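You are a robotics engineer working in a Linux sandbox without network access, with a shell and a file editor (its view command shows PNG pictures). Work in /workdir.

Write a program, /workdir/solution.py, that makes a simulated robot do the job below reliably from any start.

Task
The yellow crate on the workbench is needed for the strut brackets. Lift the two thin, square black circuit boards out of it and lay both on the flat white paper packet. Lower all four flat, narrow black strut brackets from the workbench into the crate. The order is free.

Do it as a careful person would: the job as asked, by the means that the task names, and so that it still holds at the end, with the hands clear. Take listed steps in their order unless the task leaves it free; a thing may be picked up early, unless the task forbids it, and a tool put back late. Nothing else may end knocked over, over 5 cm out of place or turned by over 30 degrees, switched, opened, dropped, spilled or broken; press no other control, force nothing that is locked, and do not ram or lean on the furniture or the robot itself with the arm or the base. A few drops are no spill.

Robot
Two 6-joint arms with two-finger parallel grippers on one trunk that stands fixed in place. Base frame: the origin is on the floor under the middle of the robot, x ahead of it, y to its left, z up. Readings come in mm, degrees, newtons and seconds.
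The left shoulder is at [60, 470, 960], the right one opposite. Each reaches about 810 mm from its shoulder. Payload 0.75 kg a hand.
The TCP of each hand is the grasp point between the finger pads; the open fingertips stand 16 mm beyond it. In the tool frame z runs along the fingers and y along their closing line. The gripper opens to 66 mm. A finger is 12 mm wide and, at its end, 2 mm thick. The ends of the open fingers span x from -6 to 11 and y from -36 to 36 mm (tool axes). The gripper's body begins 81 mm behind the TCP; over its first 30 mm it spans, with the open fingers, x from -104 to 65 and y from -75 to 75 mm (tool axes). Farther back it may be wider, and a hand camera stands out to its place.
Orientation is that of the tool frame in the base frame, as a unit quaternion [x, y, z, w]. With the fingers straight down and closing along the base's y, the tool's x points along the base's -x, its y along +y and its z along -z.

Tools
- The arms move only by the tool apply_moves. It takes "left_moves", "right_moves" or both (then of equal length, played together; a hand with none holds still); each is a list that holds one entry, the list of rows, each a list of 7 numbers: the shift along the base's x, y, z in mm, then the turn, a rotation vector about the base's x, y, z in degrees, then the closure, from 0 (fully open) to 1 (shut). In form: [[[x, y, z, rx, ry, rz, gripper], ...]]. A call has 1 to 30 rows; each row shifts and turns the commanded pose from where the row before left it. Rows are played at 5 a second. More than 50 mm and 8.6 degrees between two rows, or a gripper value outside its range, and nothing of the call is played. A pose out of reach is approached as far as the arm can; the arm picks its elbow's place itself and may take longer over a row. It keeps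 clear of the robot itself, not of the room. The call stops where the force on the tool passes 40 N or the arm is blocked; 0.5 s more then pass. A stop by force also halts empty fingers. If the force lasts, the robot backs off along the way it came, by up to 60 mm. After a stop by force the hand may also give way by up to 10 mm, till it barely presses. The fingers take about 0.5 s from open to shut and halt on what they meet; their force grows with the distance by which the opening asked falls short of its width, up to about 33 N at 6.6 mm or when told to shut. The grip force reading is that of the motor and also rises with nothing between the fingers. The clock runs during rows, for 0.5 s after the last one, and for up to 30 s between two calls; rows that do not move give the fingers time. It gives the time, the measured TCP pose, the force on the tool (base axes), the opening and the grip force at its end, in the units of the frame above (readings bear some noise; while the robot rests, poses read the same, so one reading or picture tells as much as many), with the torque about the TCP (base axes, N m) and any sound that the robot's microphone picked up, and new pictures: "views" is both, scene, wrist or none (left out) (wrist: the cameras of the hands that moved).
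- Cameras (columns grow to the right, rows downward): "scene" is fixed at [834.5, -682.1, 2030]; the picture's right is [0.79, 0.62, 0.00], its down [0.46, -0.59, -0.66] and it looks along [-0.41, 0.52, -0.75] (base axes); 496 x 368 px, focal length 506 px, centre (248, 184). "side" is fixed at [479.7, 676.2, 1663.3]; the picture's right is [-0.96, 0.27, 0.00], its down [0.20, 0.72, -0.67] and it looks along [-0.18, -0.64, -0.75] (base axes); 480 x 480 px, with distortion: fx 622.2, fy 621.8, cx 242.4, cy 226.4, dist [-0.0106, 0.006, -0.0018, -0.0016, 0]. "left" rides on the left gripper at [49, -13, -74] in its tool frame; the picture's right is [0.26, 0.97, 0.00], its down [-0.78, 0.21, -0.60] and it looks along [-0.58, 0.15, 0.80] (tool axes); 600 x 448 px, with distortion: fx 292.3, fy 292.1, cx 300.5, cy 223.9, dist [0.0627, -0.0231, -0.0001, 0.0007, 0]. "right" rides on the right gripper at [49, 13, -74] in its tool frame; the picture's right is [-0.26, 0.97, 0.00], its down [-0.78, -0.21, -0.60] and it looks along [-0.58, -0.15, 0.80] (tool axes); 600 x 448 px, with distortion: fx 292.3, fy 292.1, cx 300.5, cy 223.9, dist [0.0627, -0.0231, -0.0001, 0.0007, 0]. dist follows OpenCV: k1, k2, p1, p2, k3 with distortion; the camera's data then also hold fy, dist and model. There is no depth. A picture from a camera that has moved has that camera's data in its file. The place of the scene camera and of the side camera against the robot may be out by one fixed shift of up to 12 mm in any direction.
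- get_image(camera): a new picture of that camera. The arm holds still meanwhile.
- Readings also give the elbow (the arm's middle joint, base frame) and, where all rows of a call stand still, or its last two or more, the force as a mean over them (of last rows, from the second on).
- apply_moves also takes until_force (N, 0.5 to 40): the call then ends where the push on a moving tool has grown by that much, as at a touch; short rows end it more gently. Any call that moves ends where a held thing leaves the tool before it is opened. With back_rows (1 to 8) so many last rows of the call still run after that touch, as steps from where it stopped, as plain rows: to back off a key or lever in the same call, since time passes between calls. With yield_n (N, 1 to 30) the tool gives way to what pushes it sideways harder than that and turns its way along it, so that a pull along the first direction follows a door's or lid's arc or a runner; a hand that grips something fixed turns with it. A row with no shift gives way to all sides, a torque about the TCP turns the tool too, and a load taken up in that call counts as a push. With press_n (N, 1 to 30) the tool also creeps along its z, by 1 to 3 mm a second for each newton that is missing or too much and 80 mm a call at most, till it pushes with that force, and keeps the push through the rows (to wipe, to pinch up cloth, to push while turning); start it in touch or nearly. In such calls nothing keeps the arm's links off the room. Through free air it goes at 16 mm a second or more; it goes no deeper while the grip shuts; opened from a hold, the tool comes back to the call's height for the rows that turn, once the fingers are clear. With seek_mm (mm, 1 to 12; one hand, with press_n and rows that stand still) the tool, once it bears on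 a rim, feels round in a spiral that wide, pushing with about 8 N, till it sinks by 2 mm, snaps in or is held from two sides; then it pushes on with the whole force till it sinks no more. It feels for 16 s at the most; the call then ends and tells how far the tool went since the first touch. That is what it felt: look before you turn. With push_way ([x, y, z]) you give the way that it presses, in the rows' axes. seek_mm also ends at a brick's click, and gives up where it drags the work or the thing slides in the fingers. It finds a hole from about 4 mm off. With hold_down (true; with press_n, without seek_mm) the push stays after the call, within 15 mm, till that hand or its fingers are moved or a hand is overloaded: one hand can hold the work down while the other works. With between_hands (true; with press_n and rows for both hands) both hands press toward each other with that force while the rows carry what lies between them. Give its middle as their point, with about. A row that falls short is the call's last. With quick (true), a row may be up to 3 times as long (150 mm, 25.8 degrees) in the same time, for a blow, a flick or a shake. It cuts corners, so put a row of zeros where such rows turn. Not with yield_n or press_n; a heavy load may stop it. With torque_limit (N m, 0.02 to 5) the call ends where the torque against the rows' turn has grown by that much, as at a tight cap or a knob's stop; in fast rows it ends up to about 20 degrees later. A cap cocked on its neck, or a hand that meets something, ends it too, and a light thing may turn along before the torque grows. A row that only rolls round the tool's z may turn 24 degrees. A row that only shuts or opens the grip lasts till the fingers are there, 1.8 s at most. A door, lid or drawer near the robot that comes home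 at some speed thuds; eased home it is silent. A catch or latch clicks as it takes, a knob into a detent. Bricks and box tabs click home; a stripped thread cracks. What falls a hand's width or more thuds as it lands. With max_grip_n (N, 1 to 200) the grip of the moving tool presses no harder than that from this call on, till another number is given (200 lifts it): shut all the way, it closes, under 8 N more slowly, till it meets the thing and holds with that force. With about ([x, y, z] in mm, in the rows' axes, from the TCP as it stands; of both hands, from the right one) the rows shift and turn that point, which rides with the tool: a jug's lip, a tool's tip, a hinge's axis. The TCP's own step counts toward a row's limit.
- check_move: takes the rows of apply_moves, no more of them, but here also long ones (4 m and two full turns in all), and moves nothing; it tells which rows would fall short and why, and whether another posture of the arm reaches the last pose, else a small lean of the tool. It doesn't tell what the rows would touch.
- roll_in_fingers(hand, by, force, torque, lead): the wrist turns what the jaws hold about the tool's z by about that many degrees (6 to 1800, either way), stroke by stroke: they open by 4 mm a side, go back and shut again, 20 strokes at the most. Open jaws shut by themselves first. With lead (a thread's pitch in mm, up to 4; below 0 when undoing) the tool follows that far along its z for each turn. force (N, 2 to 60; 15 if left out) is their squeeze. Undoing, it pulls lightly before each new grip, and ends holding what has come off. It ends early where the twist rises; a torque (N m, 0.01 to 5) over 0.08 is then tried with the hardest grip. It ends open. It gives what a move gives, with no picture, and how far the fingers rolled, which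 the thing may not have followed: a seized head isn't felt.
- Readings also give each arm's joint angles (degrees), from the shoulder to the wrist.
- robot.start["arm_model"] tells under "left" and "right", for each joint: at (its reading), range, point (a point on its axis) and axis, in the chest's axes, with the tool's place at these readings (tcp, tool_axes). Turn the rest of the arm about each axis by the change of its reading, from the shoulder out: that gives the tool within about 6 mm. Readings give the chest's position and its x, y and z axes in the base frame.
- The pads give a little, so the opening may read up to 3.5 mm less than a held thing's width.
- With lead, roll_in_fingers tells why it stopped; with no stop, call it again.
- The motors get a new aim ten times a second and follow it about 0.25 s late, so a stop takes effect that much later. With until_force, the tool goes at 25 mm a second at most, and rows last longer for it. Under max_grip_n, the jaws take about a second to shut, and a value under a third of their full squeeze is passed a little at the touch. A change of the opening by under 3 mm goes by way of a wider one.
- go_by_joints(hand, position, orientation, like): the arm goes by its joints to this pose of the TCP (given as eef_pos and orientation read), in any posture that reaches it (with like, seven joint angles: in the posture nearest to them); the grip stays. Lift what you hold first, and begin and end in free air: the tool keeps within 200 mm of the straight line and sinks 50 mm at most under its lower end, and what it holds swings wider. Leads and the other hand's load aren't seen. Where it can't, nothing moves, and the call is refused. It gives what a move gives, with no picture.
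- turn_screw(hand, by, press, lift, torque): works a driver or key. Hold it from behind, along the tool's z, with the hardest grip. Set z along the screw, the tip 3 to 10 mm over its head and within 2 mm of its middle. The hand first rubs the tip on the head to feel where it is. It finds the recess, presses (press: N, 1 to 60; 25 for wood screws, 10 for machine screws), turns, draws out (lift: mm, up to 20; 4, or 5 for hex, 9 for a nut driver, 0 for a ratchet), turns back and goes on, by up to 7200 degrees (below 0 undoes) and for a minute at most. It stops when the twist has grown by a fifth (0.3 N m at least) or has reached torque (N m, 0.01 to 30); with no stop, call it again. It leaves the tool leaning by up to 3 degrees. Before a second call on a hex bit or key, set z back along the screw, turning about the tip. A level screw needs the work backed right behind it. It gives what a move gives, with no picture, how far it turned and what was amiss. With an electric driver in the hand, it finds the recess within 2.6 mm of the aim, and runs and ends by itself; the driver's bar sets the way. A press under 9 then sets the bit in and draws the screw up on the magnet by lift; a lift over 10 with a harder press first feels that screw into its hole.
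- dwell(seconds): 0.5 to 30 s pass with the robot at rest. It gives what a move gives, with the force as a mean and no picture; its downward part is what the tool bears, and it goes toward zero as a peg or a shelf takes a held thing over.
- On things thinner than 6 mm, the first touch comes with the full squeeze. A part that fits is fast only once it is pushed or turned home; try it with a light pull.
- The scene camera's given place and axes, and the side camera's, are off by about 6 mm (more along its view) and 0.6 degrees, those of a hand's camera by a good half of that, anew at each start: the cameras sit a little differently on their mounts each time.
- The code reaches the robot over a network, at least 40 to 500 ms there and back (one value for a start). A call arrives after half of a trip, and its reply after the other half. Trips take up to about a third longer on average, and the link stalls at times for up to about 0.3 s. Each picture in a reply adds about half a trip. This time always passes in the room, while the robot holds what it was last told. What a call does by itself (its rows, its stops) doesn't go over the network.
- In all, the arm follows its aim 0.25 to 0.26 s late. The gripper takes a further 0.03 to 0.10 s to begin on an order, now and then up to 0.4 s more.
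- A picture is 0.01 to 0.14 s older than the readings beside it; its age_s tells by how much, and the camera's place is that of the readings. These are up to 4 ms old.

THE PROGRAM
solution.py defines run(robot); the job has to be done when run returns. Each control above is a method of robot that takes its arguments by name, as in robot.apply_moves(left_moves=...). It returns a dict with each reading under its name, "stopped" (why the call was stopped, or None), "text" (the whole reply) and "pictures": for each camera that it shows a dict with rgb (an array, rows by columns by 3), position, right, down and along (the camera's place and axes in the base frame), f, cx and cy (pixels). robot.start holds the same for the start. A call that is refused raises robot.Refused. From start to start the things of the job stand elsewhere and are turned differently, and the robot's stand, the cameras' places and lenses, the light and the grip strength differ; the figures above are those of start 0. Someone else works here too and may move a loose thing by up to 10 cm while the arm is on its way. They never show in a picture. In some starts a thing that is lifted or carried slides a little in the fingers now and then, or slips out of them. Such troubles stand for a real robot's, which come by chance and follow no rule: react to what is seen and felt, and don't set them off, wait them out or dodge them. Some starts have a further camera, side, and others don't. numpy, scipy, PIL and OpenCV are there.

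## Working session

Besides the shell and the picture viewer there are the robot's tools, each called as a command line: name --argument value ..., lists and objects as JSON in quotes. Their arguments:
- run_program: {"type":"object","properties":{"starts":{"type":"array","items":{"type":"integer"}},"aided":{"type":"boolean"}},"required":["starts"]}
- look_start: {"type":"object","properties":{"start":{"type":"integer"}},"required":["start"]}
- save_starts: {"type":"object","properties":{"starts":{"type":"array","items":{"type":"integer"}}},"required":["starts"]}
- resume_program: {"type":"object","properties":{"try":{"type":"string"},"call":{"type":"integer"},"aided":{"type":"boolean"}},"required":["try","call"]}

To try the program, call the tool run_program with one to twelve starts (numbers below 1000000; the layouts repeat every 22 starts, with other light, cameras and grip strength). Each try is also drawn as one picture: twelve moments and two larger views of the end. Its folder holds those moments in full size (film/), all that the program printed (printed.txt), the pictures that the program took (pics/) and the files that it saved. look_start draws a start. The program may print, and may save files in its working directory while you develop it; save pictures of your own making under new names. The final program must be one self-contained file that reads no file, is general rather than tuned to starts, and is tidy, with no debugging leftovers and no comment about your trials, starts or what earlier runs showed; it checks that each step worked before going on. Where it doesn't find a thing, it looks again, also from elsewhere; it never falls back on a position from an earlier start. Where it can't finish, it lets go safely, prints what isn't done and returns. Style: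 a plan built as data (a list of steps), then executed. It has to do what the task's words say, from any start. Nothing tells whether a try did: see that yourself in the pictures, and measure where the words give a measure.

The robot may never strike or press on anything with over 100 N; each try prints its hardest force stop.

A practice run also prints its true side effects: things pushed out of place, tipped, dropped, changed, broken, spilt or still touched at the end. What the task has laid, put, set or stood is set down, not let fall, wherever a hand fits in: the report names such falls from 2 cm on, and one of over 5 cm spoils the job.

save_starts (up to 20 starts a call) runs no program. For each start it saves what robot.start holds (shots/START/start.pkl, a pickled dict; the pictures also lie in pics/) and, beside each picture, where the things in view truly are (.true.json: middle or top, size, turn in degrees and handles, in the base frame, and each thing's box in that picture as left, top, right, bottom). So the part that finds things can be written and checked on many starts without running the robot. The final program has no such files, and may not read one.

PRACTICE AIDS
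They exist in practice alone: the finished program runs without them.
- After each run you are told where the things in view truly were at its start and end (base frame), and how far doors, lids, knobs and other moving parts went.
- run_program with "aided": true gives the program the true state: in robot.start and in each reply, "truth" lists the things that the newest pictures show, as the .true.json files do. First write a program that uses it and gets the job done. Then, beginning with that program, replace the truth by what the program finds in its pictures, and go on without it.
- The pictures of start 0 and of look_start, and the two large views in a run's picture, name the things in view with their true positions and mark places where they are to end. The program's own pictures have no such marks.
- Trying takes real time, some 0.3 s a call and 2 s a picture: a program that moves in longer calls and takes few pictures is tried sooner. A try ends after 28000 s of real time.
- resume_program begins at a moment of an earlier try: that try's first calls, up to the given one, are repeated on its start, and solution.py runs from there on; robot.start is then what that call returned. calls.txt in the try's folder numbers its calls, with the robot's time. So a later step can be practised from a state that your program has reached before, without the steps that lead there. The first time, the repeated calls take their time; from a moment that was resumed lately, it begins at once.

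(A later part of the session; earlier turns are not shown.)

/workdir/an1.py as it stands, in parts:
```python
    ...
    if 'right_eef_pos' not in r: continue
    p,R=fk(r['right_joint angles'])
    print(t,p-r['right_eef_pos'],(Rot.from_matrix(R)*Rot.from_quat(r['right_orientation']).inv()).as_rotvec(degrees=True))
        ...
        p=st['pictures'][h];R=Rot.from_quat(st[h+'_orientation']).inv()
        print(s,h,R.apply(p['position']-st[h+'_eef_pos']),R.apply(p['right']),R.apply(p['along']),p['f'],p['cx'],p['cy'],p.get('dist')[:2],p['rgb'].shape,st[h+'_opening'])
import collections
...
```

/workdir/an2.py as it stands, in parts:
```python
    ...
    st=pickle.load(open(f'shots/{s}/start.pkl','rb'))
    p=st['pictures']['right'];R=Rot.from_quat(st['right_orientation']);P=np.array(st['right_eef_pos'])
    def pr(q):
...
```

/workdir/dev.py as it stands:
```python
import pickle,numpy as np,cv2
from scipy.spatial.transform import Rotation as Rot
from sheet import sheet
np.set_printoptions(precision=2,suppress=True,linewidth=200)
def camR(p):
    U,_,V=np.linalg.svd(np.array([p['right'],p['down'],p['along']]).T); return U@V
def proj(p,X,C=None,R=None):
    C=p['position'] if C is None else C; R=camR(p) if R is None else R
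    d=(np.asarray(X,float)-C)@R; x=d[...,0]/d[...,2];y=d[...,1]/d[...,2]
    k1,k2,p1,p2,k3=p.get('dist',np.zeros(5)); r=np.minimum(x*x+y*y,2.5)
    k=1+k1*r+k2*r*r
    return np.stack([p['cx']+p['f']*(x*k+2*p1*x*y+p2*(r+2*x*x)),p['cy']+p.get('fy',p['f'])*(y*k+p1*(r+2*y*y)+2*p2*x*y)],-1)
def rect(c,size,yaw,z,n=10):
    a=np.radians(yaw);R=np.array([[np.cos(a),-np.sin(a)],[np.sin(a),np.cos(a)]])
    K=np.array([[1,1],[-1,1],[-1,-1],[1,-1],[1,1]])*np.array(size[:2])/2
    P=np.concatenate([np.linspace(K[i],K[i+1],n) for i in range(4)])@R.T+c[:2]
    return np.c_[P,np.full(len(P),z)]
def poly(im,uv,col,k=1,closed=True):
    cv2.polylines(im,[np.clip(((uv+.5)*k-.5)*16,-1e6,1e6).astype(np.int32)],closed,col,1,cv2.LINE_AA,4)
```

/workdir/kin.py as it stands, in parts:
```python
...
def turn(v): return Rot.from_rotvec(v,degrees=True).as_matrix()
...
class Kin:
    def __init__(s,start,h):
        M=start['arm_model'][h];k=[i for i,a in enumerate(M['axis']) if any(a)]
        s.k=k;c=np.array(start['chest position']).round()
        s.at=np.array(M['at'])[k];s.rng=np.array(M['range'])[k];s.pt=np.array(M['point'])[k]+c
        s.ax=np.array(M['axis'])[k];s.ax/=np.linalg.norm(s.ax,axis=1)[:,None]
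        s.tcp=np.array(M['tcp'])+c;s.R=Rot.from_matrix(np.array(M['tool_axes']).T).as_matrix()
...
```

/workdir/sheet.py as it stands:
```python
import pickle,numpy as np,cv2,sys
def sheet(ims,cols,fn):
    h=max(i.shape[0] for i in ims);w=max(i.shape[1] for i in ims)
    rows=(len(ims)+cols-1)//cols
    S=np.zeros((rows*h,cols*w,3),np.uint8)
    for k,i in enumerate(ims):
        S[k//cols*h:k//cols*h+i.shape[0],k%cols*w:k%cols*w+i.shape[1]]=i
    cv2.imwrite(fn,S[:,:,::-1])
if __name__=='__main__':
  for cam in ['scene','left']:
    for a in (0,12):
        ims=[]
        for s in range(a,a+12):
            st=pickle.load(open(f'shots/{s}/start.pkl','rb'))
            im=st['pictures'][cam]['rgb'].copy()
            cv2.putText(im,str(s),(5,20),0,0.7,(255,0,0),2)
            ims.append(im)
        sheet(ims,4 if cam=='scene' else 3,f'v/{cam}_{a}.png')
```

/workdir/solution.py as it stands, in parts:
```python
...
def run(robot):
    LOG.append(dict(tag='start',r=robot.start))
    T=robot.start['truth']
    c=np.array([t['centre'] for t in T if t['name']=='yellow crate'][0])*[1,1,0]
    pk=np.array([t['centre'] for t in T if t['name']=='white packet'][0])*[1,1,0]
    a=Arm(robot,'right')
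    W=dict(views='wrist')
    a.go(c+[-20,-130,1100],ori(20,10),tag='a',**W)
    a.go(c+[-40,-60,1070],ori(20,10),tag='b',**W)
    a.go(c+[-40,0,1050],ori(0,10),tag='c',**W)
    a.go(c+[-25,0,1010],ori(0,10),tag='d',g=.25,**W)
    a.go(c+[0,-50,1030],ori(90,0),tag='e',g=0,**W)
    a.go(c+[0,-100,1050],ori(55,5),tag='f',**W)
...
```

View /workdir/v/a.png

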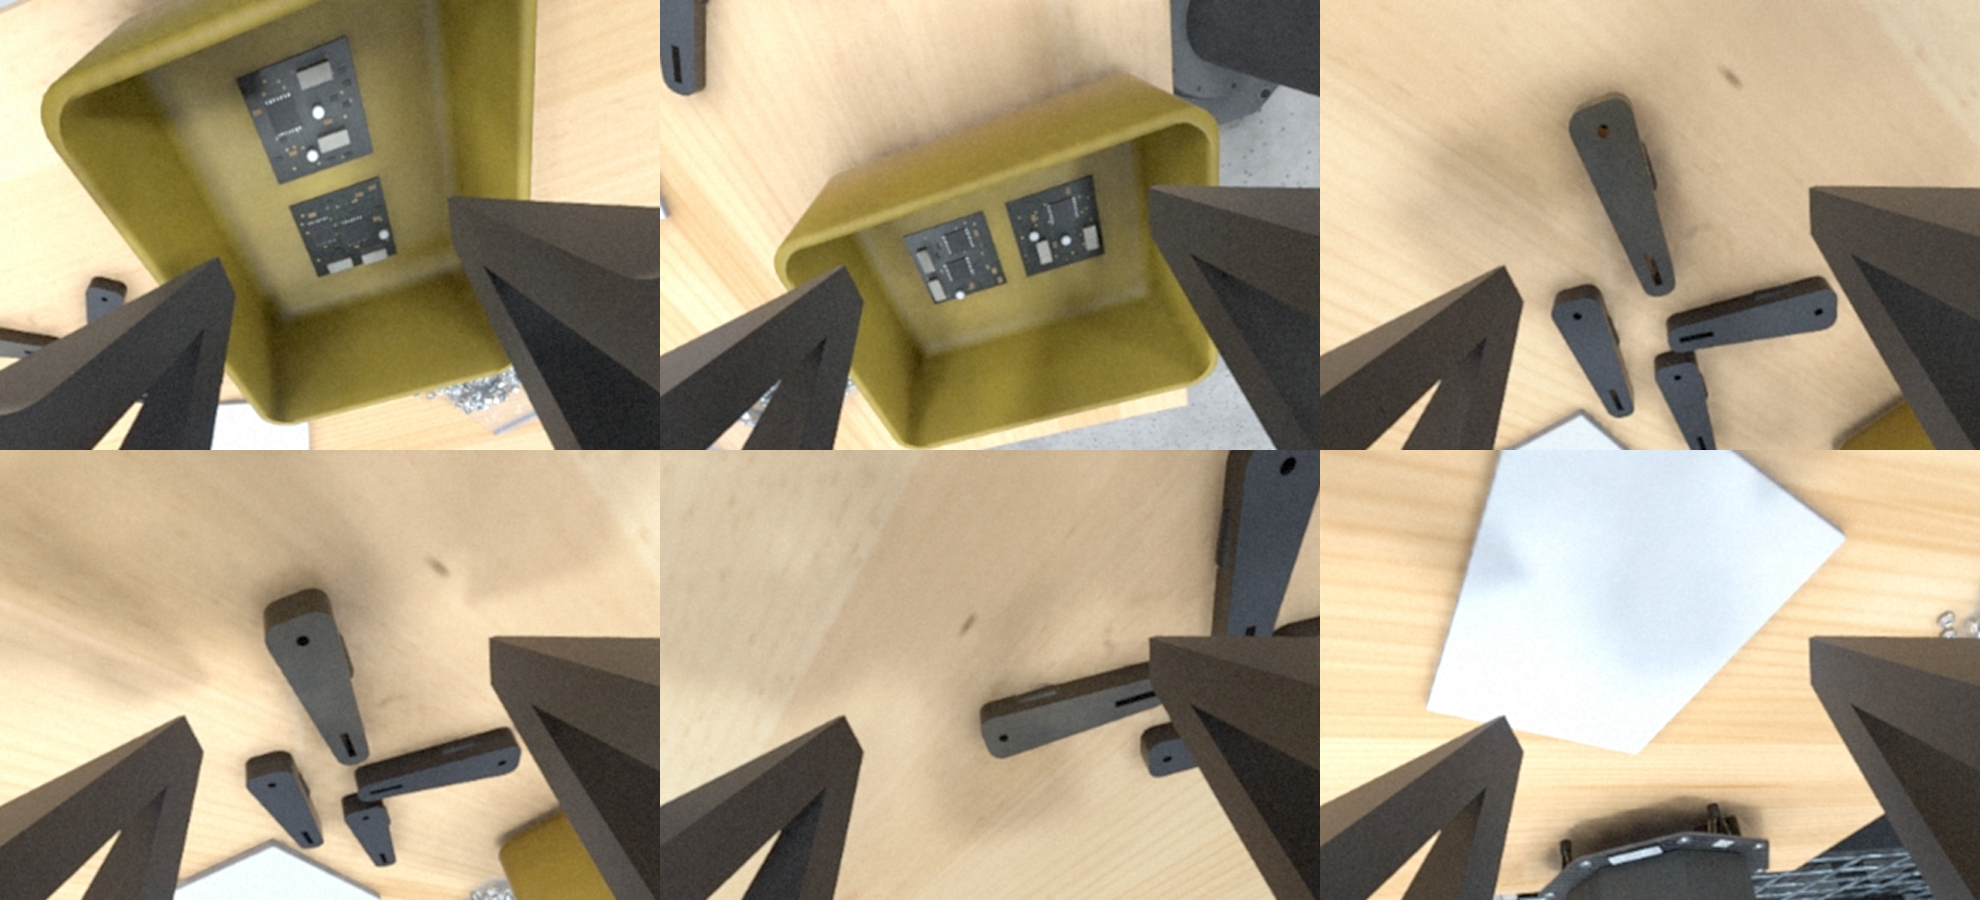

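```bash
cd /workdir; cat > fitdev.py <<'EOF'
from dev import *
from kin import *
from scipy.ndimage import map_coordinates
from scipy.optimize import least_squares
def rounded(l,w,r,n=5):
    out=[]
    for k,(sx,sy) in enumerate([(1,1),(-1,1),(-1,-1),(1,-1)]):
        a=np.radians(90*k+np.linspace(0,90,n)); out.append(np.c_[sx*(l/2-r)+r*np.cos(a),sy*(w/2-r)+r*np.sin(a)])
    return np.concatenate(out)
def prism(*layers): return np.concatenate([np.c_[o,np.full(len(o),z)] for o,z in layers])
def crate_shape(P):
    l,w,r,h,e,tap=P
    return prism((rounded(l-tap-2,w-tap-2,r),0),(rounded(l-tap,w-tap,r),2),(rounded(l,w,r),h-e),(rounded(l-.6*e,w-.6*e,r),h-.3*e),(rounded(l-2*e,w-2*e,r),h))
def bracket_shape(P):
    l,w0,w1,h,r0,r1=P
    a=rounded(l,w0,r0);b=rounded(l,w1,r1);o=np.where(a[:,:1]>0,a,b)
    return prism((o,0),(o,h))
def box(P):
    l,w,h=P;o=rounded(l,w,.01,2)[::2];return prism((o,0),(o,h))
SH={'yellow crate':(crate_shape,[140,110,12,70,2,0],[0,1,-1.6]),'white packet':(box,[130,100,5],[-1,0,1]),'square sensor board':(box,[40,40,1.6],[-.5,-.5,1]),'strut bracket':(bracket_shape,[56,16,9,9,4,4],[-.5,-.5,0])}
def place(V,th,d=(0,0,0,0)):
    n=th['name'];yaw=th['yaw']+(0 if 'brack' in n else 90)+d[2]+(180 if th.get('flip') else 0)
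    R=turn([0,0,yaw]);z=900
    if 'crate' in n: R=R@turn([0,-1+d[3],0]);z=901.1
    elif 'board' in n: R=R@turn([0,-1,0]);z=th['centre'][2]-2+d[3]
    return V@R.T+[th['centre'][0]+d[0],th['centre'][1]+d[1],z]
def silhouette(W,C,step):
    F=(W[:,:2]-C[:2])/(C[2]-W[:,2:])
    idx=cv2.convexHull(F.astype(np.float32),returnPoints=False)[:,0]
    I=[];J=[];T=[]
    for i,j in zip(idx,np.roll(idx,-1)):
        n=int(np.linalg.norm(W[i]-W[j])/step+.6)
        for t in (np.arange(n)+.5)/max(n,1): I.append(i);J.append(j);T.append(t)
    return np.array(I),np.array(J),np.array(T)[:,None]
def finger_mask(p,tool,Rt,op):
    m=np.zeros(p['rgb'].shape[:2],np.uint8)
    for s in(-1,1):
        pts=[[x,s*(op/2+y),z] for z,xs,ys in((20,(-9,13),(-4,6)),(-35,(-22,27),(-3,24)),(-55,(-28,36),(-3,26))) for x in xs for y in ys]
        X=np.array(pts)@Rt.T+tool;d=(X-p['position'])@camR(p)
        uv=d[:,:2]/np.maximum(d[:,2:],3)*p['f']*1.02+[p['cx'],p['cy']]
        cv2.fillConvexPoly(m,cv2.convexHull(uv.astype(np.int32)),1)
    return m
def edges(p,C,R,W,col,rng,mask,step,crate=None,inside=False):
    I,J,T=silhouette(W,C,step);X=W[I]*(1-T)+W[J]*T
    ok=((X-C)@R)[:,2]>20
    if crate is not None:
        for z,(l,w) in (((970,(64,49)),) if inside else ((970,(74,59)),(950,(74,59)),(925,(74,59)))):
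            Q=X+(C-X)*((z-X[:,2])/(C[2]-X[:,2]))[:,None]
            Q=(Q-crate['centre'])@turn([0,0,crate['yaw']+90])
            ins=(np.abs(Q[:,0])<l-2*inside)&(np.abs(Q[:,1])<w-2*inside)
            ok&=ins if inside else ~ins
    uv=proj(p,X,C,R);t=proj(p,X+(W[J]-W[I])*1e-3,C,R)-uv;t/=np.linalg.norm(t,axis=1)[:,None]+1e-12
    n=np.c_[-t[:,1],t[:,0]]
    h,w=mask.shape;ok&=(uv[:,0]>4)&(uv[:,0]<w-5)&(uv[:,1]>4)&(uv[:,1]<h-5)
    I,J,T,uv,n,t=I[ok],J[ok],T[ok],uv[ok],n[ok],t[ok]
    if not len(I): return None
    s=np.arange(-rng-2,rng+2.1,.5);G=uv[:,None]+n[:,None]*s[None,:,None]
    F=cv2.GaussianBlur(p['rgb'].astype(np.float32)@np.float32(col),(0,0),.8)
    prof=sum(map_coordinates(F,[G[...,1]+k*t[:,1:],G[...,0]+k*t[:,:1]],order=1,mode='nearest') for k in(-1,0,1))/3
    blk=map_coordinates(mask,[G[...,1],G[...,0]],order=0,mode='constant',cval=1)
    g=prof[:,:-4]-prof[:,4:];g[(blk[:,:-4]|blk[:,4:])>0]=0;s=s[2:-2]
    k=np.argmax(g*np.exp(-.5*(s/rng)**2),1);k=np.clip(k,1,len(s)-2);r=np.arange(len(k))
    a,b,c=g[r,k-1],g[r,k],g[r,k+1];ok=(b>8)&(a>0)&(c>0)&(b>=a-1)&(b>=c-1)
    off=s[k]+.5*np.clip(.5*(a-c)/np.minimum(a-2*b+c,-1e-3),-1,1)
    return I[ok],J[ok],T[ok],(uv+n*off[:,None])[ok],n[ok]
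def campose(p,d,tool):
    Q=turn(d[3:]);return tool+Q@(p['position']-tool)+d[:3],Q@camR(p)
def fit(r,h,truth,d0=np.zeros(6),shapes=None,offs=None,ranges=(25,15,8,4,3)):
    p=r['pictures'][h];tool=np.array(r[h+'_eef_pos']);Rt=Rot.from_quat(r[h+'_orientation']).as_matrix()
    mask=finger_mask(p,tool,Rt,r[h+'_opening']);d=d0.copy()
    crate=[t for t in truth if 'crate' in t['name']][0]
    Ws=[place(SH[t['name']][0](shapes[t['name']] if shapes else SH[t['name']][1]),t,offs[i] if offs is not None else (0,0,0,0)) for i,t in enumerate(truth)]
    for rng in ranges:
        C,R=campose(p,d,tool);M=[]
        for i,(t,W) in enumerate(zip(truth,Ws)):
            small='board' in t['name'] or 'brack' in t['name']
            if small and rng>16: continue
            e=edges(p,C,R,W,SH[t['name']][2],rng,mask,3 if small else 5,None if t is crate else crate,'board' in t['name'])
            if e is not None and len(e[0]): M.append((i,)+e)
        if not M: return None
        X=np.concatenate([Ws[i][I]*(1-T)+Ws[i][J]*T for i,I,J,T,_,_ in M]);U=np.concatenate([m[4] for m in M]);N=np.concatenate([m[5] for m in M])
        f=lambda d:np.r_[((proj(p,X,*campose(p,d,tool))-U)*N).sum(1),(d-d0)/[20,20,20,5,5,5]]
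        s=least_squares(f,d,loss='soft_l1' if rng>10 else 'cauchy',f_scale=max(.5,rng/5));d=s.x
    sd=np.sqrt(np.diag(np.linalg.inv(s.jac.T@s.jac)))
    return dict(d=d,sd=sd,rms=np.median(np.abs(s.fun)),n=len(X),M=M,Ws=Ws,p=p,tool=tool,mask=mask,q=np.array(r[h+'_joint angles'])[[0,1,3,4,5,6]])
def draw(F):
    im=F['p']['rgb'].copy();C,R=campose(F['p'],F['d'],F['tool'])
    im[F['mask']>0]=im[F['mask']>0]//2+np.uint8([0,0,60])
    for i,I,J,T,U,N in F['M']:
        X=F['Ws'][i][I]*(1-T)+F['Ws'][i][J]*T
        for u,v in zip(U,proj(F['p'],X,C,R)):
            cv2.circle(im,tuple(np.round(u).astype(int)),1,(0,255,0) if np.linalg.norm(u-v)<1.5 else (255,0,0),-1)
    return im
def job(truth): return sorted([t for t in truth if t['name'] in SH],key=lambda t:(t['name'],t['yaw'],t['centre'][0]))
EOF
cat > an4.py <<'EOF'
from fitdev import *
for s in [1,4,15]:
    L=pickle.load(open(f'runs/004_start{s}/log.pkl','rb'))
    T=job(L[0]['r']['truth']);ims=[];d=np.zeros(6)
    for l in L:
        if 'right' not in l['r']['pictures']: continue
        F=fit(l['r'],'right',T,d)
        if l['tag'] in('start','a'): d=F['d']
        print(s,l['tag'].ljust(5),F['d'],F['sd'].round(1),F['n'],round(F['rms'],2),F['q'].round())
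        if l['tag'] in 'start a d e h j'.split(): ims.append(draw(F))
    sheet(ims,3,f'v/f{s}.png')
EOF
time python3 an4.py
```

```text
1 start [ 1.11  1.64  2.37  1.29  0.04 -1.99] [0.9 2.5 1.7 0.4 0.2 0.1] 334 0.23 [ 49.   1.  65.   0. 115.  49.]
1 a     [ 3.09 -0.01  0.9   2.36 -0.25 -2.04] [0.4 0.9 0.5 0.2 0.1 0.1] 399 0.28 [38. 11. 68. -3. 91. 18.]
1 b     [ 2.5   0.6   1.71  2.45  0.12 -2.1 ] [0.4 0.6 0.4 0.2 0.1 0.1] 356 0.35 [46. 18. 65. -4. 89. 26.]
1 c     [ 1.57 -0.13  0.55  2.33 -0.12 -2.18] [0.4 0.4 0.4 0.2 0.1 0.1] 243 0.26 [52. 31. 49. -8. 94. 51.]
1 d     [ 1.    0.15  0.9   2.43 -0.08 -2.26] [0.2 0.3 0.3 0.2 0.1 0.1] 194 0.31 [51. 32. 53. -8. 88. 51.]
1 e     [ 0.66  5.94 -0.27  1.91  0.22 -2.13] [0.5 0.4 0.3 0.2 0.2 0.1] 236 0.39 [ 43.  36.  44.   1. 102. -47.]
1 f     [ 0.39  2.79 -1.3   2.29 -1.27 -2.33] [0.7 0.5 0.5 0.2 0.3 0.1] 277 0.39 [ 38.  24.  62.   2.  92. -18.]
1 g     [ 3.5   2.25 -2.25  2.17 -0.54 -2.16] [0.5 0.7 0.7 0.4 0.3 0.1] 255 0.43 [ 28.  23.  69.   1.  90. -28.]
1 h     [ 3.73  2.89 -2.29  2.51 -0.43 -2.26] [0.2 0.3 0.4 0.3 0.2 0.1] 239 0.43 [ 28.  22.  79.   1.  79. -28.]
1 h2    [ 5.47  2.23  0.33  2.5  -0.   -2.54] [0.3 0.2 0.4 0.2 0.2 0.1] 237 0.35 [ 22.  11. 102.  14.  54. -41.]Traceback (most recent call last):
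  File "/workdir/an4.py", line 9, in <module>
    print(s,l['tag'].ljust(5),F['d'],F['sd'].round(1),F['n'],round(F['rms'],2),F['q'].round())
                              ~^^^^^
TypeError: 'NoneType' object is not subscriptable

real	0m2.325s
user	0m1.984s
sys	0m0.166s
```

View /workdir/v/f1.png

```text
The path /workdir/v/f1.png does not exist. Please provide a valid path.
```

```bash
cd /workdir; cat > an4.py <<'EOF'
from fitdev import *
import sys
names=list(SH);shapes={n:np.array(SH[n][1],float) for n in names}
data={s:pickle.load(open(f'runs/004_start{s}/log.pkl','rb')) for s in [1,4,15]}
TT={s:job(data[s][0]['r']['truth']) for s in data}
offs={s:np.zeros((8,4)) for s in data}
D0={}
for s in data:
    D0[s]=fit(data[s][1]['r'],'right',TT[s],ranges=(30,25,15,8,4))['d']
    for t in TT[s]:
        if 'brack' in t['name']:
            sc=[]
            for fl in (0,1):
                t['flip']=fl
                sc.append(np.mean([fit(l['r'],'right',TT[s],D0[s],ranges=(12,6,4))['rms'] for l in data[s] if l['tag'] in('g','h','a')]))
            t['flip']=int(np.argmin(sc))
    print([t.get('flip') for t in TT[s]])
for it in range(3):
    FS=[]
    for s in data:
        for l in data[s]:
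            if 'right' not in l['r']['pictures']: continue
            F=fit(l['r'],'right',TT[s],D0[s],shapes,offs[s],ranges=(14,8,4,3))
            if F and F['n']>100: F['s']=s;F['tag']=l['tag'];FS.append(F)
    sz=[len(shapes[n]) for n in names];S0=np.concatenate([SH[n][1] for n in names]).astype(float)
    def unpack(x):
        sh=dict(zip(names,np.split(x[:sum(sz)],np.cumsum(sz)[:-1])));o=x[sum(sz):sum(sz)+96].reshape(3,8,4)
        return sh,dict(zip(data,o)),x[sum(sz)+96:].reshape(-1,6)
    def res(x):
        sh,o,ds=unpack(x);V={n:SH[n][0](sh[n]) for n in names}
        W={s:[place(V[t['name']],t,o[s][i]) for i,t in enumerate(TT[s])] for s in data};out=[]
        for F,d in zip(FS,ds):
            Ws=W[F['s']];M=F['M']
            X=np.concatenate([Ws[i][I]*(1-T)+Ws[i][J]*T for i,I,J,T,_,_ in M]);U=np.concatenate([m[4] for m in M]);N=np.concatenate([m[5] for m in M])
            out.append(((proj(F['p'],X,*campose(F['p'],d,F['tool']))-U)*N).sum(1))
        return out
    x=np.r_[np.concatenate([shapes[n] for n in names]),np.ravel([offs[s] for s in data]),np.ravel([F['d'] for F in FS])]
    ng=sum(sz)+96
    for k in range(3):
        r0=res(x);r=np.concatenate(r0);J=np.zeros((len(r),len(x)));cut=np.r_[0,np.cumsum([len(a) for a in r0])]
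        for j in range(ng):
            y=x.copy();y[j]+=.01;J[:,j]=(np.concatenate(res(y))-r)/.01
        for j in range(6):
            y=x.copy();y[ng+j::6]+=.01;dd=(np.concatenate(res(y))-r)/.01
            for i in range(len(FS)): J[cut[i]:cut[i+1],ng+6*i+j]=dd[cut[i]:cut[i+1]]
        w=1/(1+(r/.6)**2);pw=np.r_[np.full(sum(sz),.3),np.full(96,60.),np.full(6*len(FS),.01)];x0=np.r_[S0,np.zeros(len(x)-len(S0))]
        x=x-np.linalg.solve(J.T@(J*w[:,None])+np.diag(pw),J.T@(w*r)+pw*(x-x0))
    shapes,offs,ds=unpack(x);print(shapes,np.median(np.abs(r)))
print(offs)
for s in data:
    K=Kin(data[s][0]['r'],'right');G=[(F,d) for F,d in zip(FS,ds) if F['s']==s]
    A=np.concatenate([K.fk(F['q'])[2] for F,d in G]);b=np.concatenate([d for F,d in G]);w=np.tile([1,1,1,3,3,3],len(G))
    dq=np.linalg.lstsq(A*w[:,None],b*w,rcond=None)[0];print('dq',dq)
    for (F,d),e in zip(G,(b-A@dq).reshape(-1,6)): print(s,F['tag'].ljust(5),d.round(1),e.round(1),F['q'].round())
    sheet([draw(F) for F,d in G if F['tag'] in 'start a d e h j'.split()],3,f'v/f{s}.png')
EOF
time python3 an4.py
```

```text
[None, None, 0, 0, 1, 1, None, None]
[None, None, 1, 0, 0, 0, None, None]
[None, None, 0, 0, 0, 0, None, None]
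{'yellow crate': array([139.8 , 109.65,  10.96,  69.18,   0.07,   0.91]), 'white packet': array([129.21,  99.56,   4.82]), 'square sensor board': array([40.1 , 39.97,  0.69]), 'strut bracket': array([55.89, 16.31, 10.46,  8.48,  4.83,  4.99])} 0.15575867475217275
{'yellow crate': array([139.73, 109.57,  10.88,  69.11,   0.  ,   0.91]), 'white packet': array([129.21,  99.51,   4.76]), 'square sensor board': array([40.17, 40.02,  0.5 ]), 'strut bracket': array([55.82, 16.36, 10.54,  8.46,  4.89,  4.8 ])} 0.14595634414573116
{'yellow crate': array([139.7 , 109.53,  10.86,  69.08,  -0.04,   0.91]), 'white packet': array([129.21,  99.51,   4.74]), 'square sensor board': array([40.16, 40.01,  0.5 ]), 'strut bracket': array([55.82, 16.37, 10.53,  8.44,  4.92,  4.77])} 0.14464444474712057
{1: array([[ 0.31, -0.2 ,  0.05,  0.01],
       [-0.33,  0.01,  0.05, -0.13],
       [ 0.2 ,  0.15, -0.01,  0.  ],
       [-0.34, -0.03,  0.11,  0.  ],
       [-0.12, -0.18,  0.  ,  0.  ],
       [-0.16,  0.2 ,  0.01,  0.  ],
       [ 0.18, -0.01, -0.09,  0.  ],
       [ 0.24,  0.05,  0.09,  0.13]]), 4: array([[ 0.31, -0.3 ,  0.12,  0.02],
       [-0.41, -0.02,  0.08, -0.16],
       [ 0.04, -0.04,  0.  ,  0.  ],
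       [-0.22,  0.1 ,  0.07,  0.  ],
       [-0.05,  0.24, -0.16,  0.  ],
       [-0.16, -0.06, -0.14,  0.  ],
       [ 0.18,  0.07, -0.21,  0.  ],
       [ 0.32,  0.04,  0.2 ,  0.12]]), 15: array([[ 0.23, -0.09,  0.11, -0.02],
       [-0.33,  0.23,  0.08, -0.12],
       [ 0.23, -0.3 , -0.07,  0.  ],
       [-0.31,  0.16,  0.  ,  0.  ],
       [-0.07, -0.4 , -0.23,  0.  ],
       [-0.17,  0.1 , -0.13,  0.  ],
       [ 0.17,  0.09,  0.06,  0.  ],
       [ 0.28,  0.2 ,  0.22,  0.29]])}
dq [-0.59 -0.55  0.87  1.32 -1.73  1.85]
1 start [ 1.5 -0.5 -0.2  1.6 -0.1 -1.8] [ 0.2 -3.   0.7 -0.3 -0.1  0.1] [ 49.   1.  65.   0. 115.  49.]
1 a     [ 3.4 -0.2  0.8  2.4 -0.2 -2. ] [ 1.5 -1.6  0.6  0.2  0.   0.1] [38. 11. 68. -3. 91. 18.]
1 b     [ 2.6  1.5  0.7  2.2  0.1 -2.3] [ 0.7 -0.   0.5  0.1 -0.  -0.1] [46. 18. 65. -4. 89. 26.]
1 c     [ 1.2 -0.7  0.8  2.6 -0.1 -2.2] [-1.3 -2.4  0.6  0.4 -0.3 -0.2] [52. 31. 49. -8. 94. 51.]
1 d     [ 1.6 -0.3  0.7  2.6  0.  -2.2] [-0.8 -1.8  0.4  0.3 -0.1 -0.2] [51. 32. 53. -8. 88. 51.]
1 e     [-0.2  6.1 -0.6  1.9 -0.2 -2.4] [-3.1  4.5 -1.1  0.1 -0.  -0.2] [ 43.  36.  44.   1. 102. -47.]
1 f     [ 2.3  2.9 -0.6  2.3 -0.4 -2.2] [-0.2  1.5 -1.   0.3 -0.2  0.2] [ 38.  24.  62.   2.  92. -18.]
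1 g     [ 3.2  3.  -2.1  1.9 -0.6 -2.3] [ 1.   2.  -1.9  0.1  0.   0.2] [ 28.  23.  69.   1.  90. -28.]
1 h     [ 3.6  3.6 -2.2  1.9 -0.7 -2.4] [ 1.5  2.8 -2.2  0.2 -0.   0.4] [ 28.  22.  79.   1.  79. -28.]
1 h2    [ 5.1  2.5  0.8  2.  -0.2 -2.6] [ 2.4  3.4 -0.6  0.2  0.2  0.6] [ 22.  11. 102.  14.  54. -41.]
1 j     [ 3.4  0.3  0.6  2.3 -0.5 -2.1] [ 0.7 -0.  -0.8  0.1 -0.1  0.2] [26. 23. 62.  2. 80. -4.]
1 l     [ 3.4  0.6 -0.9  1.8 -0.6 -2.1] [ 1.7 -1.1 -0.1 -0.  -0.   0.2] [31.  7. 76.  1. 98.  1.]
1 fr    [ 1.6 -0.1 -0.1  2.2 -0.1 -2.2] [-0.7 -1.6 -0.3  0.1 -0.1 -0.1] [47. 27. 57. -5. 90. 48.]
1 fr    [ 1.5 -0.2 -0.1  2.2 -0.1 -2.2] [-0.8 -1.6 -0.3  0.1 -0.1 -0. ] [47. 28. 58. -5. 90. 51.]
1 fr    [ 1.8  0.2  0.5  2.2 -0.1 -2.3] [-0.4 -1.3  0.2  0.  -0.1 -0.1] [48. 28. 58. -6. 89. 46.]
1 fr    [ 2.1 -0.5  0.5  2.4 -0.  -2.3] [-0.3 -1.8 -0.2  0.1 -0.1 -0.2] [47. 28. 55. -5. 87. 46.]
1 fr    [ 2.5 -0.1  2.3  2.6  0.4 -2. ] [-0.1 -1.4  0.5  0.2 -0.  -0.1] [50. 29. 46. -4. 84. 38.]
1 fr    [ 1.9  0.1  0.3  2.3 -0.1 -2.2] [-0.4 -1.3  0.   0.1 -0.1 -0.1] [48. 28. 56. -6. 90. 45.]
1 fr    [ 1.8  0.2  0.   2.3 -0.  -2.2] [-0.5 -1.3 -0.1  0.1 -0.1 -0.2] [48. 28. 55. -8. 90. 46.]
dq [-1.78  0.32 -0.68  2.96  2.62 -2.91]
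4 start [-2.2 -7.   2.6 -0.2  3.7  2.3] [ 1.6 -1.   1.1 -0.3  0.1 -0. ] [ 49.   1.  65.   0. 115.  49.]
4 a     [-2.5 -7.9 -0.6  0.4  3.5  1.4] [ 0.7 -1.7 -0.2  0.2  0.1  0. ] [43.  3. 78. -4. 89. 23.]
4 b     [-1.9 -7.8 -0.3 -0.5  3.7  0.9] [-0.5 -0.3  0.4 -0.1  0.1 -0.1] [52. 11. 75. -5. 86. 32.]
4 c     [-1.7 -9.7 -0.6 -0.7  3.8  1.1] [-2.  -0.9  0.6  0.1  0.1  0.1] [58. 23. 61. -8. 91. 57.]
4 d     [-1.3 -9.4 -0.6 -0.6  3.8  0.8] [-1.8 -0.2  0.8  0.1  0.1  0.1] [56. 24. 65. -8. 84. 56.]
4 e     [ 0.8 -9.8  2.2  0.5  3.7  1.3] [ 2.  -1.9  1.   0.   0.  -0.1] [ 46.  25.  61.   1.  95. -43.]
4 f     [-1.5 -9.1  0.4  0.9  3.2  1.4] [ 0.7 -2.4 -0.7  0.2 -0.2  0.2] [ 42.  15.  75.   2.  87. -14.]
4 g     [-1.4 -6.4  1.   1.6  3.3  0.9] [ 2.4 -1.  -0.6  0.1 -0.1  0. ] [ 31.  13.  83.   1.  86. -24.]
4 h     [-1.1 -5.9  1.2  1.4  3.2  0.5] [ 2.3 -0.5 -0.   0.  -0.1  0.1] [ 31.  13.  92.   1.  75. -25.]
4 h2    [ 0.9 -4.8 -0.6  1.8  2.7  0.4] [ 2.4 -0.5 -1.9  0.5  0.3  0.1] [ 25.   3. 112.  14.  50. -38.]
4 i     [-3.3 -4.  -1.7  0.3  3.6  0.1] [ 0.9  2.5 -1.2 -0.2 -0.2 -0.1] [ 38.   6.  93. -10.  80.  75.]
4 j     [-3.3 -4.4 -3.4  0.8  2.3  1. ] [-0.3  2.2 -2.9 -0.1 -0.7 -0. ] [29. 10. 81.  1. 74. -1.]
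4 l     [-2.6 -5.7  0.   1.1  3.4  1.5] [ 2.3 -1.7 -1.9 -0.  -0.2  0.1] [35. -2. 86.  1. 97.  6.]
4 fr    [-2.  -8.1  0.1 -0.3  3.8  0.9] [-1.2  0.2  0.7 -0.   0.1 -0. ] [52. 20. 69. -5. 87. 54.]
4 fr    [-1.7 -7.9  0.3 -0.3  3.9  0.9] [-0.8  0.4  0.8 -0.1  0.2 -0. ] [51. 20. 69. -5. 86. 56.]
4 fr    [-1.6 -8.3  0.1 -0.3  3.9  0.8] [-1.   0.1  0.7 -0.   0.1 -0. ] [52. 21. 69. -6. 86. 51.]
4 fr    [-1.7 -8.2 -1.2 -0.4  3.7  1. ] [-1.4  0.6  0.2  0.   0.2 -0. ] [51. 21. 66. -6. 84. 52.]
4 fr    [-0.7 -9.4 -3.  -0.8  3.4  1.3] [-2.1 -0.3 -0.3  0.1  0.4 -0. ] [54. 21. 57. -5. 80. 44.]
4 fr    [-1.8 -8.3 -0.4 -0.4  3.8  0.9] [-1.3  0.3  0.5  0.   0.1  0. ] [53. 21. 68. -7. 86. 51.]
4 fr    [-1.7 -8.8 -0.8 -0.5  3.9  0.8] [-1.2 -0.   0.5  0.   0.1 -0. ] [53. 21. 66. -8. 87. 52.]
dq [-0.83 -1.21  1.59  3.51 -1.44  0.69]
15 start [-7.3 -1.1 -3.5  4.4  0.8 -0.2] [-1.  -6.2 -1.1  1.  -0.3  0.2] [ 36. -15.  88.  -0. 108.  36.]
15 a     [-6.8  1.  -0.1  3.4  2.2 -1. ] [ 0.1 -1.5  1.4  0.2  0.2 -0. ] [49. -3. 87. -5. 88. 29.]
15 b     [-7.6  0.4 -0.2  3.   2.5 -1.2] [-0.9 -0.6  0.8  0.2  0.1  0. ] [58.  5. 83. -6. 85. 38.]
15 c     [-8.3  0.7 -1.4  2.9  2.5 -1.1] [-2.5  0.3 -0.8  0.3 -0.2  0. ] [63. 17. 70. -9. 88. 63.]
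15 d     [-7.7  1.4 -1.1  3.   2.5 -1.4] [-1.9  1.2 -0.7  0.3 -0.1  0. ] [62. 19. 74. -9. 82. 63.]
15 e     [-4.2 -0.2  0.6  2.6  2.2 -1.7] [ 1.5 -2.3 -0.7 -0.4  0.1 -0.1] [ 51.  18.  73.   1.  90. -39.]
15 f     [-5.   0.3 -0.1  3.3  2.  -1.5] [ 1.2 -2.2 -0.7  0.1  0.1  0.2] [47.  8. 84.  1. 85. -9.]
15 g     [-3.6  1.8  0.2  3.2  1.7 -2.1] [ 2.4 -2.1  0.3 -0.3  0.5 -0. ] [ 35.   5.  93.   1.  83. -20.]
15 h     [-3.4  1.4 -0.1  3.2  1.4 -2.6] [ 2.6 -1.9 -0.3 -0.1  0.3  0.1] [ 34.   6. 102.   1.  72. -21.]
15 h2    [ 0.1  0.1  1.4  3.2  1.1 -2.8] [ 3.6 -1.3 -0.2 -0.1  0.3  0.5] [ 29.  -5. 122.  13.  48. -34.]
15 i     [-6.2  4.3 -2.7  3.4  1.5 -2.1] [ 1.5  2.1  0.3  0.1 -0.1 -0.2] [ 44.  -1. 102. -11.  79.  81.]
15 j     [-4.1  1.7 -0.5  3.8  0.6 -1.8] [ 0.9 -2.1 -0.9  0.  -0.1 -0. ] [26. -1. 95.  2. 71. -4.]
15 l     [-6.1  2.7  0.2  3.4  1.7 -1.4] [ 0.9 -1.5  2.   0.1  0.2 -0.1] [41. -9. 95.  0. 95. 10.]
15 fr    [-7.7  2.1 -0.7  3.   2.4 -1.4] [-1.4  1.4 -0.1  0.1 -0.1  0. ] [58. 13. 79. -7. 84. 60.]
15 fr    [-7.9  2.1 -0.8  3.   2.3 -1.5] [-1.6  1.3 -0.2  0.2 -0.1  0. ] [57. 14. 79. -7. 84. 63.]
15 fr    [-7.6  1.8 -1.   3.   2.4 -1.5] [-1.4  1.1 -0.3  0.1 -0.   0. ] [58. 14. 79. -8. 84. 57.]
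15 fr    [-7.3  1.7 -0.9  3.1  2.4 -1.5] [-1.4  1.  -0.6  0.1 -0.1 -0.2] [57. 14. 76. -8. 81. 58.]
15 fr    [-7.1  0.6 -0.4  2.9  2.5 -0.8] [-1.9  0.1 -1.2  0.1 -0.1 -0. ] [60. 14. 67. -6. 78. 50.]
15 fr    [-7.6  1.6 -0.8  3.   2.4 -1.4] [-1.4  1.  -0.2  0.1 -0.1  0. ] [59. 14. 78. -8. 83. 57.]
15 fr    [-7.9  1.4 -1.4  3.   2.4 -1.3] [-1.8  0.9 -0.4  0.1 -0.   0. ] [ 59.  14.  76. -10.  85.  58.]
real	0m43.602s
user	0m43.617s
sys	0m0.909s
```

View /workdir/v/f1.png

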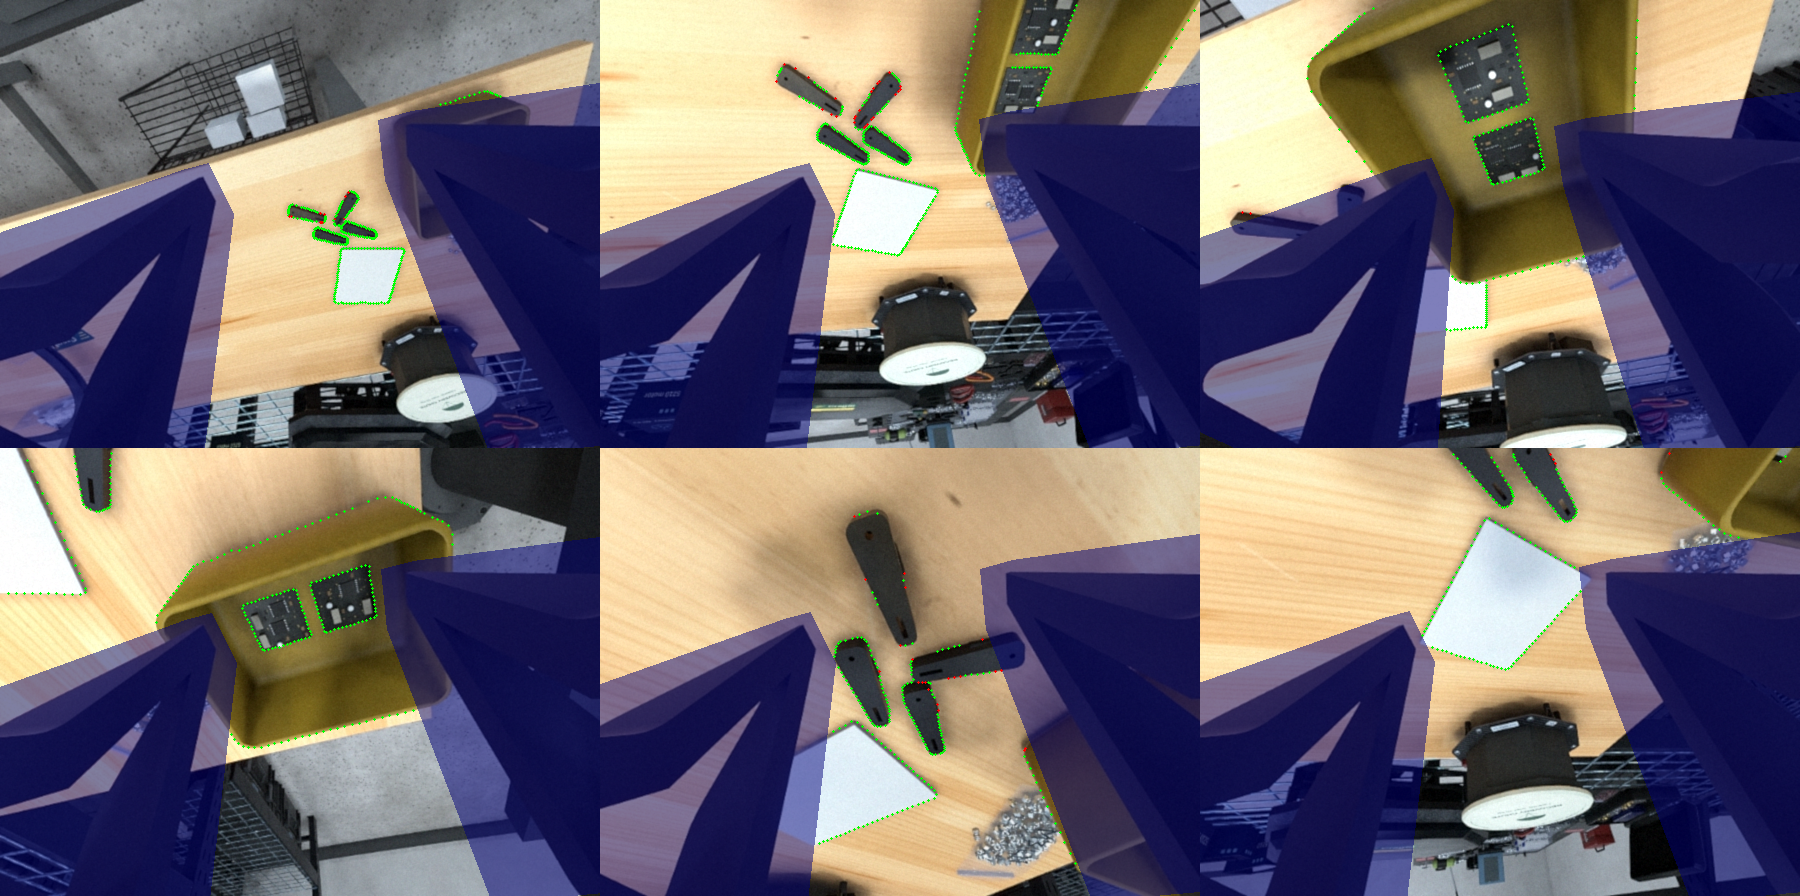

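```bash
cd /workdir; cat > an5.py <<'EOF'
from fitdev import *
import glob
# finger model
def fpts(P,op):
    xa,xb,t,yin,k2x,k2y,k3x,k3y=P;X=[];D=[]
    for s in(-1,1):
        A=np.array([xa,s*(op/2+yin),16]);B=np.array([xb,s*(op/2+yin),16]);A2=A+[0,s*t,0]
        d2=np.array([k2x,s*k2y,-1]);d3=np.array([-k3x,s*k3y,-1])
        for u in np.linspace(.15,.85,10): X.append(A+(B-A)*u);D.append((B-A)*s)
        for u in np.linspace(2,22,10): X.append(A2+d2*u);D.append(-d2*s)
        for u in np.linspace(2,22,10): X.append(B+d3*u);D.append(d3*s)
    return np.array(X),np.array(D)
items=[]
for s in range(40):
    st=pickle.load(open(f'shots/{s}/start.pkl','rb'))
    for h in('left','right'): items.append((f'{s}{h}',st,h))
P=np.array([7,-4,2,0,.35,.35,.35,0.])
def local(r,h):
    p=r['pictures'][h];R=Rot.from_quat(r[h+'_orientation']).as_matrix()
    return p,R.T@(p['position']-r[h+'_eef_pos']),R.T@camR(p)
def grad(p):
    F=cv2.GaussianBlur(p['rgb'].astype(np.float32)@np.float32([.5,.5,0]),(0,0),1)
    return cv2.Sobel(F,-1,1,0)/8,cv2.Sobel(F,-1,0,1)/8,F
def nrm(p,X,D,C,R):
    uv=proj(p,X,C,R);t=proj(p,X+D*1e-3,C,R)-uv;t/=np.linalg.norm(t,axis=1)[:,None];return uv,np.c_[-t[:,1],t[:,0]]
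M=[]
for name,r,h in items:
    p,C,R=local(r,h);gx,gy,F=grad(p);X,D=fpts(P,r[h+'_opening'])
    uv,n=nrm(p,X,D,C,R)
    sg=np.sign(((proj(p,X*[0,1,1]+np.c_[np.full(60,1.5),np.sign(X[:,1])*1,np.full(60,-6)],C,R)-uv)*-n).sum(1)); n*=sg[:,None]
    G=np.stack(np.meshgrid(np.arange(-7,7.1,.5),np.arange(-7,7.1,.5),np.arange(-7,7.1,.5)),-1).reshape(-1,3)
    U=proj(p,X[None]-G[:,None],C,R).round().astype(int)
    sc=np.sqrt(np.clip(gx[U[...,1],U[...,0]]*n[:,0]+gy[U[...,1],U[...,0]]*n[:,1],0,None)).mean(1)
    M.append(dict(name=name,p=p,C=C,R=R,op=r[h+'_opening'],m=G[sc.argmax()],sc=sc.max(),F=F,sg=sg))
M=[m for m in M if m['sc']>3.2];print(len(M))
for rng in (5,3,2,2):
    for m in M:
        X,D=fpts(P,m['op']);uv,n=nrm(m['p'],X,D,m['C']+m['m'],m['R']);n*=m['sg'][:,None]
        s=np.arange(-rng-1,rng+1.01,.1);Gs=uv[:,None]+n[:,None]*s[None,:,None]
        pr=map_coordinates(m['F'],[Gs[...,1],Gs[...,0]],order=3);g=pr[:,20:]-pr[:,:-20];k=g.argmax(1)
        m['U']=uv+n*s[10:-10][k][:,None];m['n']=n;m['w']=(g.max(1)>25)*1.
    def res(x):
        return np.concatenate([m['w']*((proj(m['p'],fpts(x[:8],m['op'])[0],m['C']+mm,m['R'])-m['U'])*m['n']).sum(1) for m,mm in zip(M,x[8:].reshape(-1,3))]+[x[8:]*.15,[x[3]*30]])
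    from scipy.sparse import lil_matrix
    S=lil_matrix((60*len(M)+3*len(M)+1,8+3*len(M)));S[:,:8]=1
    for i in range(len(M)): S[60*i:60*i+60,8+3*i:11+3*i]=1;S[60*len(M)+3*i:60*len(M)+3*i+3,8+3*i:11+3*i]=1
    o=least_squares(res,np.r_[P,np.ravel([m['m'] for m in M])],jac_sparsity=S,loss='soft_l1',f_scale=.5,max_nfev=30,x_scale='jac')
    P=o.x[:8]
    for m,mm in zip(M,o.x[8:].reshape(-1,3)): m['m']=mm
    mm=o.x[8:].reshape(-1,3);print(P,np.median(np.abs(o.fun[:60*len(M)])),mm.mean(0),mm.std(0),np.abs(mm).max(0))
print([(m['name'],m['m'].round(1).tolist()) for m in M if m['name'] in('1right','4right','15right','2right')])
print(np.abs(o.fun[:60*len(M)]).reshape(-1,6,10).mean((0,2)))
EOF
time python3 an5.py
```

```text
37
[ 8.26 -2.24  3.19  0.    0.23  0.44  0.35  0.08] 0.16587009689856186 [ 0.11 -0.48  0.28] [2.68 2.37 3.47] [7.18 7.18 7.19]
[ 7.5  -1.9   4.14  0.    0.23  0.35  0.37  0.1 ] 0.18864078287806002 [ 0.22 -0.5   0.28] [2.64 2.37 3.4 ] [7.38 7.21 7.07]
[ 7.53 -1.89  3.49  0.    0.2   0.44  0.37  0.1 ] 0.16994822114191865 [ 0.21 -0.51  0.31] [2.62 2.37 3.36] [7.1  7.22 7.02]
[ 7.58 -1.92  3.27  0.    0.2   0.45  0.37  0.1 ] 0.18462751827660911 [ 0.18 -0.52  0.32] [2.62 2.37 3.34] [7.14 7.22 7.03]
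[('2right', [-0.7, -2.8, -0.8]), ('4right', [1.8, -0.6, -1.3]), ('15right', [1.3, 0.0, 1.7])]
[0.19 0.36 0.18 0.3  0.4  0.17]
real	0m23.029s
user	0m20.131s
sys	0m2.938s
```

```bash
cd /workdir; python3 - <<'EOF'
import re
s=open('an4.py').read()
a=s.index("    for t in TT[s]:");b=s.index("for it in range(3)")
s=s[:a]+s[b:]
s=s.replace("np.full(96,60.)","np.tile([60,60,60,1.],24)").replace("print(offs)","print({s:offs[s][[0,1,7],3] for s in offs})")
s=s[:s.index("for s in data:\n    K=Kin")]+"pickle.dump((shapes,offs,[(F['s'],F['tag'],d) for F,d in zip(FS,ds)]),open('v/fit.pkl','wb'))\n"
open('an4b.py','w').write(s)
EOF
python3 an4b.py; python3 - <<'EOF'
from fitdev import *
shapes,offs,DS=pickle.load(open('v/fit.pkl','rb'))
ims=[]
for s,tag,box_ in [(1,'d',(90,0,200)),(1,'d',(260,60,200)),(1,'e',(270,30,200)),(1,'h',(190,40,200)),(4,'d',(200,0,200)),(4,'e',(130,60,200))]:
    L=pickle.load(open(f'runs/004_start{s}/log.pkl','rb'));r=[l for l in L if l['tag']==tag][0]['r'];T=job(L[0]['r']['truth'])
    d=[d for a,b,d in DS if a==s and b==tag][0];p=r['pictures']['right'];C,R=campose(p,d,np.array(r['right_eef_pos']))
    im=cv2.resize(((p['rgb']/255.)**.7*255).astype(np.uint8),None,fx=3,fy=3,interpolation=cv2.INTER_CUBIC)
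    for w,col in((0,(255,0,0)),(4,(0,0,255)),(6,(0,255,0))):
        o=rounded(140-2*w,110-2*w,11-w,8);o=np.concatenate([np.linspace(a,b,6) for a,b in zip(o,np.roll(o,-1,0))])
        X=place(prism((o,69.5)),T[7],offs[s][7]);X=X[((X-C)@R)[:,2]>30]
        for u in proj(p,X,C,R): cv2.circle(im,tuple(((u+.5)*3).astype(int)),1,col,-1)
    for i in range(2,6):
        for u in proj(p,place(bracket_shape(shapes['strut bracket']),T[i],offs[s][i]),C,R): cv2.circle(im,tuple(((u+.5)*3).astype(int)),1,(255,0,0),-1)
    x,y,w=box_;ims.append(im[y*3:(y+w)*3,x*3:(x+w)*3])
sheet(ims,3,'v/a.png')
EOF
```

```text
{'yellow crate': array([139.87, 109.68,  10.91,  69.28,   0.32,   0.92]), 'white packet': array([129.39,  99.72,   4.52]), 'square sensor board': array([39.9 , 39.93,  1.41]), 'strut bracket': array([55.91, 16.33, 10.44,  8.55,  4.82,  5.02])} 0.14229555620299847
{'yellow crate': array([139.87, 109.6 ,  10.88,  69.13,   0.16,   0.97]), 'white packet': array([129.39,  99.68,   4.48]), 'square sensor board': array([39.89, 39.92,  1.39]), 'strut bracket': array([55.87, 16.38, 10.5 ,  8.53,  4.85,  4.88])} 0.1346169193088507
{'yellow crate': array([139.87, 109.59,  10.87,  69.14,   0.15,   0.97]), 'white packet': array([129.39,  99.66,   4.49]), 'square sensor board': array([39.89, 39.92,  1.39]), 'strut bracket': array([55.87, 16.39, 10.5 ,  8.53,  4.86,  4.88])} 0.1346187817414998
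{1: array([-0.59, -1.07,  0.34]), 4: array([-0.6 , -1.23,  0.27]), 15: array([-0.73, -1.09,  0.5 ])}
```

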